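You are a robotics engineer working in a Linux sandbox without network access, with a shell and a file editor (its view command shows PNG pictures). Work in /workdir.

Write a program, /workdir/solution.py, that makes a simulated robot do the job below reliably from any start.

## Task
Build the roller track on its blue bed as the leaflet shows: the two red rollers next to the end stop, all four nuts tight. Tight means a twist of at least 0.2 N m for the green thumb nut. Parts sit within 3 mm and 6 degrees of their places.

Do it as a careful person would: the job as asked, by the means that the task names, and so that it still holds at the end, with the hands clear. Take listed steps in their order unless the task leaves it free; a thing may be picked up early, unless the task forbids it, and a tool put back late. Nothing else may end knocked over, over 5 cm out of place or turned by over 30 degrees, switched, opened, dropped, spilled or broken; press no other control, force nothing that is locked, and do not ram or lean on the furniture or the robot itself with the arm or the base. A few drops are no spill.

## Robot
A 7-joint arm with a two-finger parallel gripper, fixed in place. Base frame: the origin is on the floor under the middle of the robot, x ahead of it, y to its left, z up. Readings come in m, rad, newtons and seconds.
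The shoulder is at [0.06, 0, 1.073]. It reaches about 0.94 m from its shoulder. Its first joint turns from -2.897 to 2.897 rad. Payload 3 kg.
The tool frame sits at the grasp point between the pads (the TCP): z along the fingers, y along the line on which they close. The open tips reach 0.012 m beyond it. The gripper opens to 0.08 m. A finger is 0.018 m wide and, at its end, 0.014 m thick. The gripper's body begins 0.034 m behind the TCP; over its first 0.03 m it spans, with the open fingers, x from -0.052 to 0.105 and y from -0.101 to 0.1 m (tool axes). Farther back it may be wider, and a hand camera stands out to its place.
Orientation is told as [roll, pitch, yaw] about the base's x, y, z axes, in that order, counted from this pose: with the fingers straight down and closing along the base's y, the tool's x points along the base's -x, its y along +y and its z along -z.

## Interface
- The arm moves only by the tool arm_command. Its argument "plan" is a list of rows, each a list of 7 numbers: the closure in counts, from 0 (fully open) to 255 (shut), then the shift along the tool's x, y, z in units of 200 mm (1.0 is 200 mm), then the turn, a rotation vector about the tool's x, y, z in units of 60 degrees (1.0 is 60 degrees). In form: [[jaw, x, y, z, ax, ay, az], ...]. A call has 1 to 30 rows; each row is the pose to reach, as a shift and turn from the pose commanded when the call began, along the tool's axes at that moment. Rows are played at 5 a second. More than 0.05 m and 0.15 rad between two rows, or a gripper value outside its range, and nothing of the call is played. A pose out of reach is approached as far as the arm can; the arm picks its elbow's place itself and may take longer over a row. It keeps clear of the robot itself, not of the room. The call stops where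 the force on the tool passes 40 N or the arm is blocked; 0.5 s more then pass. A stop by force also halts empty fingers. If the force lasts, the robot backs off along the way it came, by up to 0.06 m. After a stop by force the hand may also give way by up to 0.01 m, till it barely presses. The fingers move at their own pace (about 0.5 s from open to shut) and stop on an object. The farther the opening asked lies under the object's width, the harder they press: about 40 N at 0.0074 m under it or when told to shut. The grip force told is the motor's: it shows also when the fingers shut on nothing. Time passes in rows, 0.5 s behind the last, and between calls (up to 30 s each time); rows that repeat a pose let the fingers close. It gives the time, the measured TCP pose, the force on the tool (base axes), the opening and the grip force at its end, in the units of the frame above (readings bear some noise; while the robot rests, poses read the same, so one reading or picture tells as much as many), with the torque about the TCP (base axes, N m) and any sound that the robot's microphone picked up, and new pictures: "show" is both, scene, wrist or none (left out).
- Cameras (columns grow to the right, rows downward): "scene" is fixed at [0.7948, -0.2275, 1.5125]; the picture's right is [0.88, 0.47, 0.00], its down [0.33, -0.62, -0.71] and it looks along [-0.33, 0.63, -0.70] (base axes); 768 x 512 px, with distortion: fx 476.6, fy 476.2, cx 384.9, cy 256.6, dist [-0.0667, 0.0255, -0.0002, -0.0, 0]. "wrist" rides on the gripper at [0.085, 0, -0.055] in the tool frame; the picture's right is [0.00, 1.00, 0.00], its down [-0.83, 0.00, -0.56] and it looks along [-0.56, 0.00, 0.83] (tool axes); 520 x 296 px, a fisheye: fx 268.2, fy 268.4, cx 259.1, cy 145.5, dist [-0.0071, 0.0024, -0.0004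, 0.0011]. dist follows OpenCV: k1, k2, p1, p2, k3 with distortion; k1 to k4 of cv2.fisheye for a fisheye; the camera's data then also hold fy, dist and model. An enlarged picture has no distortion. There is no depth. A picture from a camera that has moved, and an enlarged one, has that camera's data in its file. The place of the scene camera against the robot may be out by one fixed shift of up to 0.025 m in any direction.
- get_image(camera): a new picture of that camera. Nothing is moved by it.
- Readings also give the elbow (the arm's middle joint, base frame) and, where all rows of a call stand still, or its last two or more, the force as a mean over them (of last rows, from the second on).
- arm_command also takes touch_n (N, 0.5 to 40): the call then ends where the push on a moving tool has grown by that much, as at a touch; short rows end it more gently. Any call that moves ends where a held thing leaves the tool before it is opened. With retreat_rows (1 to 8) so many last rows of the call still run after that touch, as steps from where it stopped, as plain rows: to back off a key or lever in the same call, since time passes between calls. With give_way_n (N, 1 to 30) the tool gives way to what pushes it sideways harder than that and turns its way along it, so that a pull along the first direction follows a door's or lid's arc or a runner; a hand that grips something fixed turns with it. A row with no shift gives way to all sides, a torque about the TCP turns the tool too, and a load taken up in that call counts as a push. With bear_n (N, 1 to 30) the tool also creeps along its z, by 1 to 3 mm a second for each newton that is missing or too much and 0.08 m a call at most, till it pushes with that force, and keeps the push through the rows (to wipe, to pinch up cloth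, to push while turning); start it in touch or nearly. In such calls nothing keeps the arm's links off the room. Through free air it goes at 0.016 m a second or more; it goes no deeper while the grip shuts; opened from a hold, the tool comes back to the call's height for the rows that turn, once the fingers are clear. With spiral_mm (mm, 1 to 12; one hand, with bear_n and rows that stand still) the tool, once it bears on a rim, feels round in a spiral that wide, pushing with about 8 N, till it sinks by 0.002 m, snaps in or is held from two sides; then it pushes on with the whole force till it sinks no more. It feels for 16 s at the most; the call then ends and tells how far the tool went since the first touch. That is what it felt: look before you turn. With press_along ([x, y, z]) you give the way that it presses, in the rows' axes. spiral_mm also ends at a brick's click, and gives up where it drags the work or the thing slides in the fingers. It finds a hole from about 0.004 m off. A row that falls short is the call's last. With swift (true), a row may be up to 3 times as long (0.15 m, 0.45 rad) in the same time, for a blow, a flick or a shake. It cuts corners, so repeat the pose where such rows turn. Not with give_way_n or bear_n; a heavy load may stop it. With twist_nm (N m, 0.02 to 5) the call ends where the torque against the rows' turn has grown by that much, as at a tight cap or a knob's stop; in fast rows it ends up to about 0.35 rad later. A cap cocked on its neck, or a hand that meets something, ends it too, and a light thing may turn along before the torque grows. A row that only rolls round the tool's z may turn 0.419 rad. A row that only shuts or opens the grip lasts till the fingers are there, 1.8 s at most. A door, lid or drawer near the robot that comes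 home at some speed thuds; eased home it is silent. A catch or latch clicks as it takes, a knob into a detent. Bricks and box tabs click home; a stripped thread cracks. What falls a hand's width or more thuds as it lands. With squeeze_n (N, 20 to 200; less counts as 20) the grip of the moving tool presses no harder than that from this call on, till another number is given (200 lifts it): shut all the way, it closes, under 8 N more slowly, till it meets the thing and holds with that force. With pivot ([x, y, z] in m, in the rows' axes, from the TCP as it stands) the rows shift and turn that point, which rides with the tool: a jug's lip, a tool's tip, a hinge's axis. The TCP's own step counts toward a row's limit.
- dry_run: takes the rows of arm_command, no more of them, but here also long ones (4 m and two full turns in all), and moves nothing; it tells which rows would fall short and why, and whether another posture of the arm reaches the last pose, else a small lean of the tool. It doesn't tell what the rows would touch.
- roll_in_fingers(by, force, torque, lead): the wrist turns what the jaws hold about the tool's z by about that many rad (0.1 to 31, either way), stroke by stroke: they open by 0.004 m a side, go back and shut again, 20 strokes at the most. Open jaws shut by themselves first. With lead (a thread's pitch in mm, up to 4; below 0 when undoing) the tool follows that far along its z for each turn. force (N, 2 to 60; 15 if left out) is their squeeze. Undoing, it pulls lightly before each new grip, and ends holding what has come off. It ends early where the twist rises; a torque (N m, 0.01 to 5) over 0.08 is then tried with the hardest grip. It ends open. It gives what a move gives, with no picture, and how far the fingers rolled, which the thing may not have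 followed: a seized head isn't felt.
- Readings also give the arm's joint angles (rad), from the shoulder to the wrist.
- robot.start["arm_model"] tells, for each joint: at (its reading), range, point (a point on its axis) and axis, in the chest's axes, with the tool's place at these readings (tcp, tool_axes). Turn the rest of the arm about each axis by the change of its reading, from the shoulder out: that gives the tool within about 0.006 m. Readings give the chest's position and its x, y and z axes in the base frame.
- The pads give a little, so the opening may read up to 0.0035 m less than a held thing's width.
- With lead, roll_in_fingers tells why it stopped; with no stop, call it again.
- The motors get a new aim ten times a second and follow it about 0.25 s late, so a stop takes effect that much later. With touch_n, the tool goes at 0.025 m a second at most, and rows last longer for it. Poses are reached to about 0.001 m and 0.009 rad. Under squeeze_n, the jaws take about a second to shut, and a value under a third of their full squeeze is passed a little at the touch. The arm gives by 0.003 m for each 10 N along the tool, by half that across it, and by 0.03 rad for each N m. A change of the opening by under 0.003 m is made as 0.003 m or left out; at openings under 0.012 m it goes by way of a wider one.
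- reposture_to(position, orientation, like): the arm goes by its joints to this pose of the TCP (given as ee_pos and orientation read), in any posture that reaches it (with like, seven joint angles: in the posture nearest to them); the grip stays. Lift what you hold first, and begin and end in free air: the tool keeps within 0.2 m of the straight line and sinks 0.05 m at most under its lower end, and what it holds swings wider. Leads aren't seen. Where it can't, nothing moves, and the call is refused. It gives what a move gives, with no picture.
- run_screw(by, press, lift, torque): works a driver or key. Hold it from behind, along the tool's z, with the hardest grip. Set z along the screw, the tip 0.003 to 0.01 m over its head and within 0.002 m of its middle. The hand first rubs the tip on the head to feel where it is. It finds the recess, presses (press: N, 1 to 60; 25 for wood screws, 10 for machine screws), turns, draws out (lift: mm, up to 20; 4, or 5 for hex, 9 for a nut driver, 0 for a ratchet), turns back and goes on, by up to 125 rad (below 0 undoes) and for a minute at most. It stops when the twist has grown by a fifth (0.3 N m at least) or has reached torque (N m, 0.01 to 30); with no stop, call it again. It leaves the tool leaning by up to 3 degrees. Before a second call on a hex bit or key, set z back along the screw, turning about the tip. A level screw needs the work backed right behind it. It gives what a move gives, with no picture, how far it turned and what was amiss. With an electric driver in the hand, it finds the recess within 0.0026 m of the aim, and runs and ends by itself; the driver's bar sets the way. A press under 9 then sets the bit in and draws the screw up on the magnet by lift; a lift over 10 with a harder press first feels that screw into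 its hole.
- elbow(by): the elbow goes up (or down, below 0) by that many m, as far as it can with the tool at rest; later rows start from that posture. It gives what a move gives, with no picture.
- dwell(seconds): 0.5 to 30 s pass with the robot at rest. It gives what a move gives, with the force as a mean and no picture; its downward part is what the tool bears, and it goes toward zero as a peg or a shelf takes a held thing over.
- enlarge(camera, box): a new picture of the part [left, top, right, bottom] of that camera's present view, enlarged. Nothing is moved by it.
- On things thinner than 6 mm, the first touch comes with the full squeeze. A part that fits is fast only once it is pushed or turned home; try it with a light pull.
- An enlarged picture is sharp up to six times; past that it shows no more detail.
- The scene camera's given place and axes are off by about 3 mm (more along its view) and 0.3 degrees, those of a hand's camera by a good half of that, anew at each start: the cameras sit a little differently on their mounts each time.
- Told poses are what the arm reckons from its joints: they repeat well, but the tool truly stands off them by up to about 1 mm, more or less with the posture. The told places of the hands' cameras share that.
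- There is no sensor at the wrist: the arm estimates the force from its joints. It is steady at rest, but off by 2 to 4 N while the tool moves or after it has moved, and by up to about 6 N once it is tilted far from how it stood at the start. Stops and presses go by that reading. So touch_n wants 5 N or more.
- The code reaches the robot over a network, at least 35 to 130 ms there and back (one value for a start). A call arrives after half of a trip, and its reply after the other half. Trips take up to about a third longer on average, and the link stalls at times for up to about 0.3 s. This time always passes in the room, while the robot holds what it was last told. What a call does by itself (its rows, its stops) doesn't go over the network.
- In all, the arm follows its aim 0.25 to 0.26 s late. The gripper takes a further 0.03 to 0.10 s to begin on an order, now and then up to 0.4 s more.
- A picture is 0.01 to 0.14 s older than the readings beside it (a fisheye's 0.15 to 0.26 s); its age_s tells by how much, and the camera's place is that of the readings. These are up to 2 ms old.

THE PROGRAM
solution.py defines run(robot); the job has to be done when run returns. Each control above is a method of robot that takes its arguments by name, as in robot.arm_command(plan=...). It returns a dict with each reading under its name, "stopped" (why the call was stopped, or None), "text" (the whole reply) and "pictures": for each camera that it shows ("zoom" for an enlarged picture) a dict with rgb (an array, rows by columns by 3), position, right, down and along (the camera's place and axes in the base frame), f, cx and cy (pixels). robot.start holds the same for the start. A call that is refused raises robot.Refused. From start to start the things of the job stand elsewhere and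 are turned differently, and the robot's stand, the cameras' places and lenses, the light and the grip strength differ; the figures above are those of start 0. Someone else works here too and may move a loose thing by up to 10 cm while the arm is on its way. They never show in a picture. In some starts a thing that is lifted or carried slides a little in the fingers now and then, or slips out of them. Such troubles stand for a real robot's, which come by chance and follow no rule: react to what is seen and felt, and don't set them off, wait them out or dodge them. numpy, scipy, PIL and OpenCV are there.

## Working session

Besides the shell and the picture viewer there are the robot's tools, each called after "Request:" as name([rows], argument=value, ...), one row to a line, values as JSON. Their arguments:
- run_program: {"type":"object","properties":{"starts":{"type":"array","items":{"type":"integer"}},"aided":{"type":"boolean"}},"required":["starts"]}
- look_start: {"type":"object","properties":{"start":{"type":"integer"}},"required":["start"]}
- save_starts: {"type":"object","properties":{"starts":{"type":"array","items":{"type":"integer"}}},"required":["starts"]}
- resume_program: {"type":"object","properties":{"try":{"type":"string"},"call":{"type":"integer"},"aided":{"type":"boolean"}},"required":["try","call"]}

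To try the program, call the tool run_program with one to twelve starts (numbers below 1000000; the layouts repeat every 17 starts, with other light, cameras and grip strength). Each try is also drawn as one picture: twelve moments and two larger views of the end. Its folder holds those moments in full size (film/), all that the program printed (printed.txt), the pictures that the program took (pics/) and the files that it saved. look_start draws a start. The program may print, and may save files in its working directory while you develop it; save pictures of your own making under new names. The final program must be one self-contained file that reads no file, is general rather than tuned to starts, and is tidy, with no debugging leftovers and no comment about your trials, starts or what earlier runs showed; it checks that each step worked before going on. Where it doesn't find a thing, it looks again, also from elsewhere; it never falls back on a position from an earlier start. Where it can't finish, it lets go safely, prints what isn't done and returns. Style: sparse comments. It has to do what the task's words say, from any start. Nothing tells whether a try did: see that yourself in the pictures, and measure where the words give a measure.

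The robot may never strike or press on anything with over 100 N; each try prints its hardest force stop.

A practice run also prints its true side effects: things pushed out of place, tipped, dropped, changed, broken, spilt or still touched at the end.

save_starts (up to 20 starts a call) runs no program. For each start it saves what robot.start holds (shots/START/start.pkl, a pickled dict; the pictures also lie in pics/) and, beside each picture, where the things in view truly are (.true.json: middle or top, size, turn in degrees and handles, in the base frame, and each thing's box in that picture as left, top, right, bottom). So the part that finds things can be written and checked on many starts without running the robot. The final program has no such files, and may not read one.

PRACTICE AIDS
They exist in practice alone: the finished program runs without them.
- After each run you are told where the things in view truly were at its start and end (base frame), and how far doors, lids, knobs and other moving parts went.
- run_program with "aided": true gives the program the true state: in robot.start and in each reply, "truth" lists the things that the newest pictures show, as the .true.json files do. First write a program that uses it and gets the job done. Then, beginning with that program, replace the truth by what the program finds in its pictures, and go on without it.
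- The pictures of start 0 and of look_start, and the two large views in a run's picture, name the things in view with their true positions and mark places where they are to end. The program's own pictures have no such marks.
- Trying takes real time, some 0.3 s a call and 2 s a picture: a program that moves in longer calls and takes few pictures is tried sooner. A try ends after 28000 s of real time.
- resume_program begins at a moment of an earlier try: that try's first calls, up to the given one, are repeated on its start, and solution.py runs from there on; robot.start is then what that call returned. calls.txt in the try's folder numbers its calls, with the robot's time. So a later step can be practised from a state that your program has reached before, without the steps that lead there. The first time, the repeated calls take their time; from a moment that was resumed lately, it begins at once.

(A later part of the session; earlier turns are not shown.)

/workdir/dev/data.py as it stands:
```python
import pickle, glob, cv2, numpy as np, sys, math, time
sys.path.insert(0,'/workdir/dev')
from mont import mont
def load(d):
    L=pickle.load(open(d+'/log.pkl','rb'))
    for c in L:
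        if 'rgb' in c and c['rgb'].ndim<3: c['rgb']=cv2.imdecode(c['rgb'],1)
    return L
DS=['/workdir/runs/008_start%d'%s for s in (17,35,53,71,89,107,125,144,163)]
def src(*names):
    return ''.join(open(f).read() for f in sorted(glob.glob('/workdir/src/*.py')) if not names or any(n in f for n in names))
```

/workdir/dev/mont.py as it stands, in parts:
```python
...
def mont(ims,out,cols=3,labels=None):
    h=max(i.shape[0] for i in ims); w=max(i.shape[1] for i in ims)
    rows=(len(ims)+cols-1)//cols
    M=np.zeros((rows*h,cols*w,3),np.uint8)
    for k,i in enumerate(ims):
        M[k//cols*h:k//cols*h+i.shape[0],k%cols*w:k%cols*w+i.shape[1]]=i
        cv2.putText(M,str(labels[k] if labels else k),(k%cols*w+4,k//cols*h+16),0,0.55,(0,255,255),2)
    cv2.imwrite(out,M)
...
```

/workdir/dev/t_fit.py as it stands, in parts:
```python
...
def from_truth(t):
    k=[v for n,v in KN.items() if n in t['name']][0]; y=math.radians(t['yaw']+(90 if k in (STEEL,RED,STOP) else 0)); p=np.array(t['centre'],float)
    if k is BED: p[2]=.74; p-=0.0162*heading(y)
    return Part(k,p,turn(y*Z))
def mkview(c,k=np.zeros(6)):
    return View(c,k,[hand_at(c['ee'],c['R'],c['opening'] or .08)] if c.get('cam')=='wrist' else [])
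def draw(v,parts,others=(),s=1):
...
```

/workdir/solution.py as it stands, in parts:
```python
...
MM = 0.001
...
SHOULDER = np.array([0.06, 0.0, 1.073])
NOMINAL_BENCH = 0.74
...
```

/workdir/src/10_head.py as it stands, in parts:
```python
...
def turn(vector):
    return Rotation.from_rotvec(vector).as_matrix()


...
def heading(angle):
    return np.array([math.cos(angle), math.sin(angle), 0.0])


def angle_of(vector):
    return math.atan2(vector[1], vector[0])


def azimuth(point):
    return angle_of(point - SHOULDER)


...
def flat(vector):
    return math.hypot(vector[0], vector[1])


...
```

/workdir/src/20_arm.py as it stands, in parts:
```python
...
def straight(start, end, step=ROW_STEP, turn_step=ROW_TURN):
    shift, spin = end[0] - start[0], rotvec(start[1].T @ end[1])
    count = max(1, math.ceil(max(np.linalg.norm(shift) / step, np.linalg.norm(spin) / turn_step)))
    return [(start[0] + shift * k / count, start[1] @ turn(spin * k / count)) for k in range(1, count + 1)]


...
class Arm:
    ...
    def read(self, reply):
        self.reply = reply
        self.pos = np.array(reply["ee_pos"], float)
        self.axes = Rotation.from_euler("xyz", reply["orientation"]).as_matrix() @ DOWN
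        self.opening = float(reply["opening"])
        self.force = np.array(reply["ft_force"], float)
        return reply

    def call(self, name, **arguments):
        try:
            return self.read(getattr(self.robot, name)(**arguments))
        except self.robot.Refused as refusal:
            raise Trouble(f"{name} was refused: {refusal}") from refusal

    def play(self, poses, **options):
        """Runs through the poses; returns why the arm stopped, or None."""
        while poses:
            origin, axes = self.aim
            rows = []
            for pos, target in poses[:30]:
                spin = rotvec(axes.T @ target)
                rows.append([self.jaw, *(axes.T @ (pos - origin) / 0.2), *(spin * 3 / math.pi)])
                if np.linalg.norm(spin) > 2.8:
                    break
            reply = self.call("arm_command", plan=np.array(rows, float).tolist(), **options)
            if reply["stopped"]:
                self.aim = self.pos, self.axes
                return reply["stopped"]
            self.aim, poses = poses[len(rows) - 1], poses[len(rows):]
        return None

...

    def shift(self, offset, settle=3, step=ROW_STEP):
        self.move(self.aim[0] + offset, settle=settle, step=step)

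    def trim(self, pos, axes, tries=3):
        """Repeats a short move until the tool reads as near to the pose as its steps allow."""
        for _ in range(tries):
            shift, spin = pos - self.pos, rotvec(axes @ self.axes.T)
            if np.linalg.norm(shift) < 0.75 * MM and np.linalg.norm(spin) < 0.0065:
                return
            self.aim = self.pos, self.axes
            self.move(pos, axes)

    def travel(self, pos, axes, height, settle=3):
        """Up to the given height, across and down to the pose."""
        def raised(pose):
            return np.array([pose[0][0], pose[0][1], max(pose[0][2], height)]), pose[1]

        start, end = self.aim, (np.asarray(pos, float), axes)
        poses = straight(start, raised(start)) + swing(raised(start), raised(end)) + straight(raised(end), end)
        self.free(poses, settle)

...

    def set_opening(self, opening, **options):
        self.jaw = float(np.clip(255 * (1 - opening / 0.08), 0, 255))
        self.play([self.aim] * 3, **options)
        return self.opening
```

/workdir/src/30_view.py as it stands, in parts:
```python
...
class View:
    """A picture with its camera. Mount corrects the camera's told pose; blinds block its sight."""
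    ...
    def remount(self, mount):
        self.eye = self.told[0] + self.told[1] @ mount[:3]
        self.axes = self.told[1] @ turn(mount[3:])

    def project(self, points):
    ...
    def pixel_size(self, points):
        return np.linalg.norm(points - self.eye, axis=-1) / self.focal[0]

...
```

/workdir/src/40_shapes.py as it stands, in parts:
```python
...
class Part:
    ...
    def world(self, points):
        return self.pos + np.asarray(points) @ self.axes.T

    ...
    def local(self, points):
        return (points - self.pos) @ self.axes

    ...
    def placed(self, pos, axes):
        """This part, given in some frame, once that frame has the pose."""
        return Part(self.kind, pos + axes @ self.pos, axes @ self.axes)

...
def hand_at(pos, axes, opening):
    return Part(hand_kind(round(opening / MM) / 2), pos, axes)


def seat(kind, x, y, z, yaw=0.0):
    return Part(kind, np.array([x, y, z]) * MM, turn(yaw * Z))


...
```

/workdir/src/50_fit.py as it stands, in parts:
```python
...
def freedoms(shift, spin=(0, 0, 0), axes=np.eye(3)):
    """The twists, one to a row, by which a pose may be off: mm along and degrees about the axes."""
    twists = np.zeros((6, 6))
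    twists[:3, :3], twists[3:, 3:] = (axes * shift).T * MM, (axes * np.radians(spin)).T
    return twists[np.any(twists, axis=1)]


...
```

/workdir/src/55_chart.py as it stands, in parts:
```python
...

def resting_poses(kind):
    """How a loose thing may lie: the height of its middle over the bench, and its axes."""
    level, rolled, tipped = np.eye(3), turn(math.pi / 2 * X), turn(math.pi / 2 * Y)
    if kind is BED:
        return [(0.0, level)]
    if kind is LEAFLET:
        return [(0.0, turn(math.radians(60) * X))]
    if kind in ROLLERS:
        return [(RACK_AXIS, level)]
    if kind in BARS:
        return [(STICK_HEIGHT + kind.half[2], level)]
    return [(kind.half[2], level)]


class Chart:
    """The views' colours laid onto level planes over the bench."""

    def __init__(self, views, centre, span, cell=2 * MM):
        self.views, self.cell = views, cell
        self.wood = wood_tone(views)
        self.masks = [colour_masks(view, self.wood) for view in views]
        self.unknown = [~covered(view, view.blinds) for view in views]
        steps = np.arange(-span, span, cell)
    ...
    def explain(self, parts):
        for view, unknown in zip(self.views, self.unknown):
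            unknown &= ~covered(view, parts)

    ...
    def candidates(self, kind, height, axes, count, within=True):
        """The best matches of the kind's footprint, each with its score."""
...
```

```bash
cd /workdir && cat > src/60_eye.py <<'E'


# ---------------------------------------------------------------- the hand camera

class Eye:
    def __init__(self, arm):
        self.arm, self.mount = arm, np.zeros(6)
        self.lens = self.picture()
        self.place = (self.lens.eye - arm.pos) @ arm.axes, arm.axes.T @ self.lens.axes

    def forecast(self, pos, axes):
        """The camera as it would stand at this pose of the tool."""
        view = copy.copy(self.lens)
        view.told = pos + axes @ self.place[0], axes @ self.place[1]
        view.blinds = [hand_at(pos, axes, self.arm.opening)]
        view.remount(self.mount)
        return view

    def picture(self, spot=None):
        """The whole view or, for a spot (a point and a radius), that part enlarged."""
        arm = self.arm
        if spot is None:
            picture = arm.ask("get_image", camera="wrist")["pictures"]["wrist"]
        else:
            view, (point, radius) = self.forecast(arm.pos, arm.axes), spot
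            half = int(np.clip(radius / view.pixel_size(point), 43, view.size.min() // 2))
            x, y = (int(middle) for middle in np.clip(view.project(point), half, view.size - half))
            picture = arm.ask("enlarge", camera="wrist", box=[x - half, y - half, x + half, y + half])["pictures"]["zoom"]
        return View(picture, self.mount, [hand_at(arm.pos, arm.axes, arm.opening)])

    def calibrate(self, sightings, guess):
        """Finds the camera's mount from sightings (view and pixel) of one point; returns the point and the misses."""
        def misses(values):
            for view, _ in sightings:
                view.remount(values[:6] * MM)
            point = guess + values[6:] * MM
            return np.array([(view.project(point) - pixel) * view.pixel_size(point) for view, pixel in sightings]) / MM

        def costs(values):
            return np.r_[misses(values).ravel() / 0.15, values[:3] / 4, values[3:6] / 4]

        values = least_squares(costs, np.zeros(9), loss="soft_l1", f_scale=2.0).x
        return values[:6] * MM, guess + values[6:] * MM, np.linalg.norm(misses(values), axis=1) * MM
E
cat > src/65_room.py <<'E'


# ---------------------------------------------------------------- room for the hand

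PALM_CORNERS = MM * np.array([(x, side * y, z) for side in (-1, 1) for x, y, z in (
    (21, 94, -34), (-21, 94, -34), (24, 102, -42), (-24, 102, -42), (-52, 35, -44), (110, 14, -49), (110, 14, -83))])


def hand_gap(points, pos, axes, opening):
    """The least distance from the points to the fingers, palm, clamp, camera or wrist."""
    x, y, z = ((points - pos) @ axes / MM).T
    side = np.abs(y) - opening / 2 / MM
    pieces = [
        (np.abs(x) - 9.5, -side, side - np.interp(z, (-23, -5), (26.5, 14.5)), z - 12, -34 - z),
        (np.abs(x) - np.interp(z, (-64, -34), (32, 21)), np.abs(y) - np.interp(z, (-42, -34), (102, 94)), z + 34, -112 - z),
        (np.abs(x + 41) - 11, np.abs(y) - 35, np.abs(z + 63.5) - 19.5),
        (np.abs(x - 70) - 40, np.abs(y) - 14, np.abs(z + 66) - 17),
        (np.hypot(x, y) - np.interp(z, (-170, -160), (60, 90)), z + 112, -300 - z)]
    return min(functools.reduce(np.maximum, piece).min(initial=100) for piece in pieces) * MM


def part_gap(points, part):
    return (np.abs(part.local(points)) - part.kind.extent).max(axis=1).min(initial=0.1)


def lowest_tip(pos, axes, opening):
    return pos[2] + axes[2, 2] * 12 * MM - abs(axes[2, 0]) * 9 * MM - abs(axes[2, 1]) * (opening / 2 + 14.5 * MM)


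def lowest_palm(pos, axes):
    return pos[2] + (PALM_CORNERS @ axes[2]).min()


def underside(part):
    return part.pos[2] + (part.kind.cloud @ part.axes[2]).min()


def lean_of(axes):
    return math.acos(np.clip(-axes[2, 2], -1, 1))


def tightness(gap):
    return 4 * max(0.0, 1 - gap / (12 * MM)) ** 2


class Room:
    """The surfaces of some things near a place, and the bench under them."""

    def __init__(self, parts, height, near=None, radius=0.3):
        points = np.vstack([np.empty((0, 3)), *(part.world(part.kind.cloud) for part in parts)])
        self.points = points if near is None else points[np.linalg.norm((points - near)[:, :2], axis=1) < radius]
        self.height = height

    def gap(self, pos, axes, opening, held=None):
        lowest = min(lowest_tip(pos, axes, opening), lowest_palm(pos, axes))
        part = held and held.placed(pos, axes)
        points = self.points[self.points[:, 2] > min(lowest, underside(part) if part else lowest) - 0.02]
        gaps = [hand_gap(points, pos, axes, opening), lowest_palm(pos, axes) - self.height]
        return min(gaps + [part_gap(points, part)] if part else gaps)
E
python3 - <<'E'
s=open('/workdir/src/20_arm.py').read()
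s=s.replace('''    def call(self, name, **arguments):
        try:
            return self.read(getattr(self.robot, name)(**arguments))
''','''    def ask(self, name, **arguments):
        try:
            return getattr(self.robot, name)(**arguments)
''').replace('reply = self.call("arm_command", plan=np.array(rows, float).tolist(), **options)','reply = self.read(self.ask("arm_command", plan=np.array(rows, float).tolist(), **options))')
a=s.index('    def travel('); b=s.index('    def set_opening')
s=s[:a]+'''    def feel(self, pos, axes=None, force=6.0):
        """Moves slowly to the pose unless something is touched; returns whether it was."""
        end = np.asarray(pos, float), self.aim[1] if axes is None else axes
        return bool(self.play(straight(self.aim, end, 0.005, 0.03) + [end] * 2, touch_n=force))

'''+s[b:]
a=s.index('    def shift('); b=s.index('    def trim(')
s=s[:a]+s[b:]
open('/workdir/src/20_arm.py','w').write(s)
E
cat > src/70_bench.py <<'E'


# ---------------------------------------------------------------- what is where

def level_axes(part):
    return turn(angle_of(part.axes[:, 0]) * Z)


def is_upright(part):
    return abs(part.axes[2, 2]) > 0.85


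def leeway(part, scale=1.0):
    """How far a loose thing may be from where a first look puts it."""
    kind, axes = part.kind, level_axes(part)
    if kind in RINGS:
        return freedoms((8 * scale, 8 * scale, 0.6), (0, 0, 0 if is_upright(part) else 15 * scale), axes)
    if kind in BARS:
        return freedoms((8 * scale, 7 * scale, 2), (0, 1, 2 * scale), axes)
    return freedoms((12 * scale, 7 * scale, 1), (0, 0, 6 * scale), axes)


def rivals(part, height):
    """The ways in which a thing with this footprint may lie, the usual one first."""
    kind, axes = part.kind, level_axes(part)

    def lying(level, spin=np.eye(3)):
        return Part(kind, np.array([*part.pos[:2], height + level]), axes @ spin)

    if kind in ROLLERS:
        return [lying(RACK_AXIS), lying(kind.half[2])]
    if kind in BARS:
        return [lying(STICK_HEIGHT + kind.half[2]), lying(kind.half[2]), lying(kind.half[1], turn(math.pi / 2 * X))]
    return [lying(kind.half[2])]


class Bench:
    """The bed with what is built on it, the fixtures and the loose parts."""

    def __init__(self):
        self.height = NOMINAL_BENCH
        self.bed, self.leaflet, self.chart = None, None, None
        self.cradles, self.loose, self.built, self.doubts = [], [], [], []

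    def on_bed(self, seats):
        return [seat.placed(self.bed.pos, self.bed.axes) for seat in seats]

    def things(self, *without):
        things = [self.bed, self.leaflet, *self.cradles, *self.loose, *self.on_bed(self.built)]
        return [thing for thing in things if thing and thing not in without]

    def solid_things(self, *without):
        return self.things(*self.cradles, *without)

    def room(self, near, *without):
        return Room(self.things(*without), self.height, near)

    def missing(self, kind):
        return sum(seat.kind is kind and seat not in self.built for seat in SEATS)

    def find_bed(self, chart):
        fits = []
        for guess, _ in chart.candidates(BED, 0.0, np.eye(3), 2):
            reverse = Part(BED, guess.at(16, 0, 0), guess.axes @ turn(math.pi * Z))
            for bed in (guess, reverse):
                hiding = [seat.placed(bed.pos, bed.axes) for seat in self.built]
                fits.append(fit(bed, chart.views, freedoms((12, 8, 2), (0, 0, 3), bed.axes), hiding))
        bed, support = max(fits, key=lambda found: found[1], default=(None, 0.0))
        if support > 0.55:
            self.bed = bed
        return support > 0.55

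    def find_leaflet(self, chart):
        offsets = chart.places - self.bed.pos
        behind = (np.linalg.norm(offsets, axis=2) < 0.4) & (offsets @ heading(azimuth(self.bed.pos)) > 0.05)
        for guess, score in chart.candidates(LEAFLET, 0.0, turn(math.radians(60) * X), 1, behind):
            if score > 0.45:
                self.leaflet, _ = fit(guess, chart.views, freedoms((50, 12, 0), (0, 0, 3), level_axes(guess)), [self.bed])

    def find_loose(self, chart, kind):
        """The likeliest things of this kind, as many as are still to be fitted."""
        wanted, found = self.missing(kind), []
        usual = rivals(Part(kind, np.zeros(3), np.eye(3)), 0.0)[0]
        for guess, score in chart.candidates(kind, usual.pos[2], usual.axes, wanted + 3) if wanted else []:
            fits = [fit(rival, chart.views, leeway(rival), self.solid_things()) for rival in rivals(guess, self.height)]
            merits = [support - 0.05 * min(rank, 1) for rank, (_, support) in enumerate(fits)]
            part = fits[np.argmax(merits)][0]
            doubt = sum(other.kind is kind and flat(other.pos - part.pos) < 0.01 for other in self.doubts)
            found.append((score + max(merits) - 0.2 * doubt, part))
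        for merit, part in sorted(found, key=lambda entry: -entry[0]):
            alike = [other for other in self.loose if other.kind is kind]
            if merit > 0.9 and len(alike) < wanted and all(flat(other.pos - part.pos) > 0.012 for other in alike):
                self.loose.append(part)
                chart.explain([part])

    def take_stock(self, chart):
        self.chart, self.loose = chart, []
        if not self.leaflet:
            self.find_leaflet(chart)
        chart.explain(self.solid_things())
        for kind in (RED, RAIL, NUT, STOP, KEEPER, STEEL, SPACER):
            self.find_loose(chart, kind)
        for part in self.loose:
            racked = part.kind in ROLLERS and abs(part.pos[2] - self.height - RACK_AXIS) < 4 * MM
            if racked and not self.built and all(flat(cradle.pos - part.pos) > 0.03 for cradle in self.cradles):
                self.cradles.append(Part(CRADLE, part.pos, part.axes))
E
python3 - <<'E'
s=open('/workdir/src/55_chart.py').read()
a=s.index('def resting_poses'); b=s.index('class Chart')
s=s[:a]+s[b:]
open('/workdir/src/55_chart.py','w').write(s)
E
cat > dev/t_det.py <<'E'
exec(open('/workdir/dev/t_fit.py').read().split("if __name__")[0])
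ims=[]
for di in map(int,sys.argv[1:]):
    d=DS[di]; L=load(d); P=[from_truth(t) for t in L[0]['truth']]
    V=[mkview(c) for c in L if c.get('tag')=='survey']
    t0=time.time()
    ch=Chart(V,SHOULDER*[1,1,0]+.74*Z+.5*heading(azimuth(P[0].pos)),.62); b=Bench(); ok=b.find_bed(ch); b.take_stock(ch)
    out=[]
    for p in [b.bed]+b.loose:
        e=min([np.linalg.norm(q_.pos-p.pos) for q_ in P if q_.kind is p.kind]+[1])
        out.append(p.kind.name[:2]+(f'{e*1e3:.0f}' if e<.03 else 'x')+('' if is_upright(p) else '!'))
    print(d[-3:],ok,len(b.loose),*out,f'{time.time()-t0:.0f}s')
    ims+=[draw(V[i],b.solid_things(),b.solid_things()) for i in (1,2,6)]
mont(ims,'/workdir/tmp/a%s.png'%sys.argv[1],3)
E
(python3 dev/t_det.py 0 2 4 6 > tmp/o1.txt &  python3 dev/t_det.py 1 3 5 7 8 > tmp/o2.txt; wait); cat tmp/o1.txt tmp/o2.txt
```

```text
t17 True 19 be3 re4 re6 gu3 gu3 thx thx thx thx en3 ke3 ke2 st11 st8 st11 st10 sp4 sp4 sp4 sp6 77s
t53 True 19 be2 re2 re3 gu2 gu2 thx thx thx thx en3 ke2 ke2 st8 st9 st7 st6 sp2 sp2 sp2 sp2 76s
t89 True 19 be3 re3 re5 gu3 gu3 thx thx thx thx en3 ke4 ke3 st10 st8 st11 st10 sp3 sp3 sp3 sp4 74s
125 True 19 be3 re5 re8 gu4 gu4 thx thx thx thx en3 ke4 ke4 st12 st10 st12 st9 sp4 sp3 sp5 sp4 80s
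t35 True 19 be2 re2 re3 gu3 gu3 thx thx thx thx en3 ke4 ke2 st3 st8 st7 st7 sp3 sp3 sp3 sp2 86s
t71 True 19 be3 re3 re3 gu4 gu3 thx thx thx thx en3 ke4 ke4 st1 st3 st3 st5 sp3 sp3 sp3 sp3 72s
107 True 19 be3 re2 re2 gu2 gu3 thx thx thx thx en4 ke3 ke4 st3 st6 st5 st9 sp3 sp4 sp3 sp3 74s
144 True 19 be2 re2 re2 gu3 gu4 thx thx thx thx en3 ke5 ke5 st8 st9 st5 st12 sp3 sp3 sp3 sp2 71s
163 True 19 be4 re4 re5 gu6 gu6 thx thx thx thx en5 ke6 ke6 st8 st4 st6 st11 sp3 sp4 sp4 sp3 55s
```

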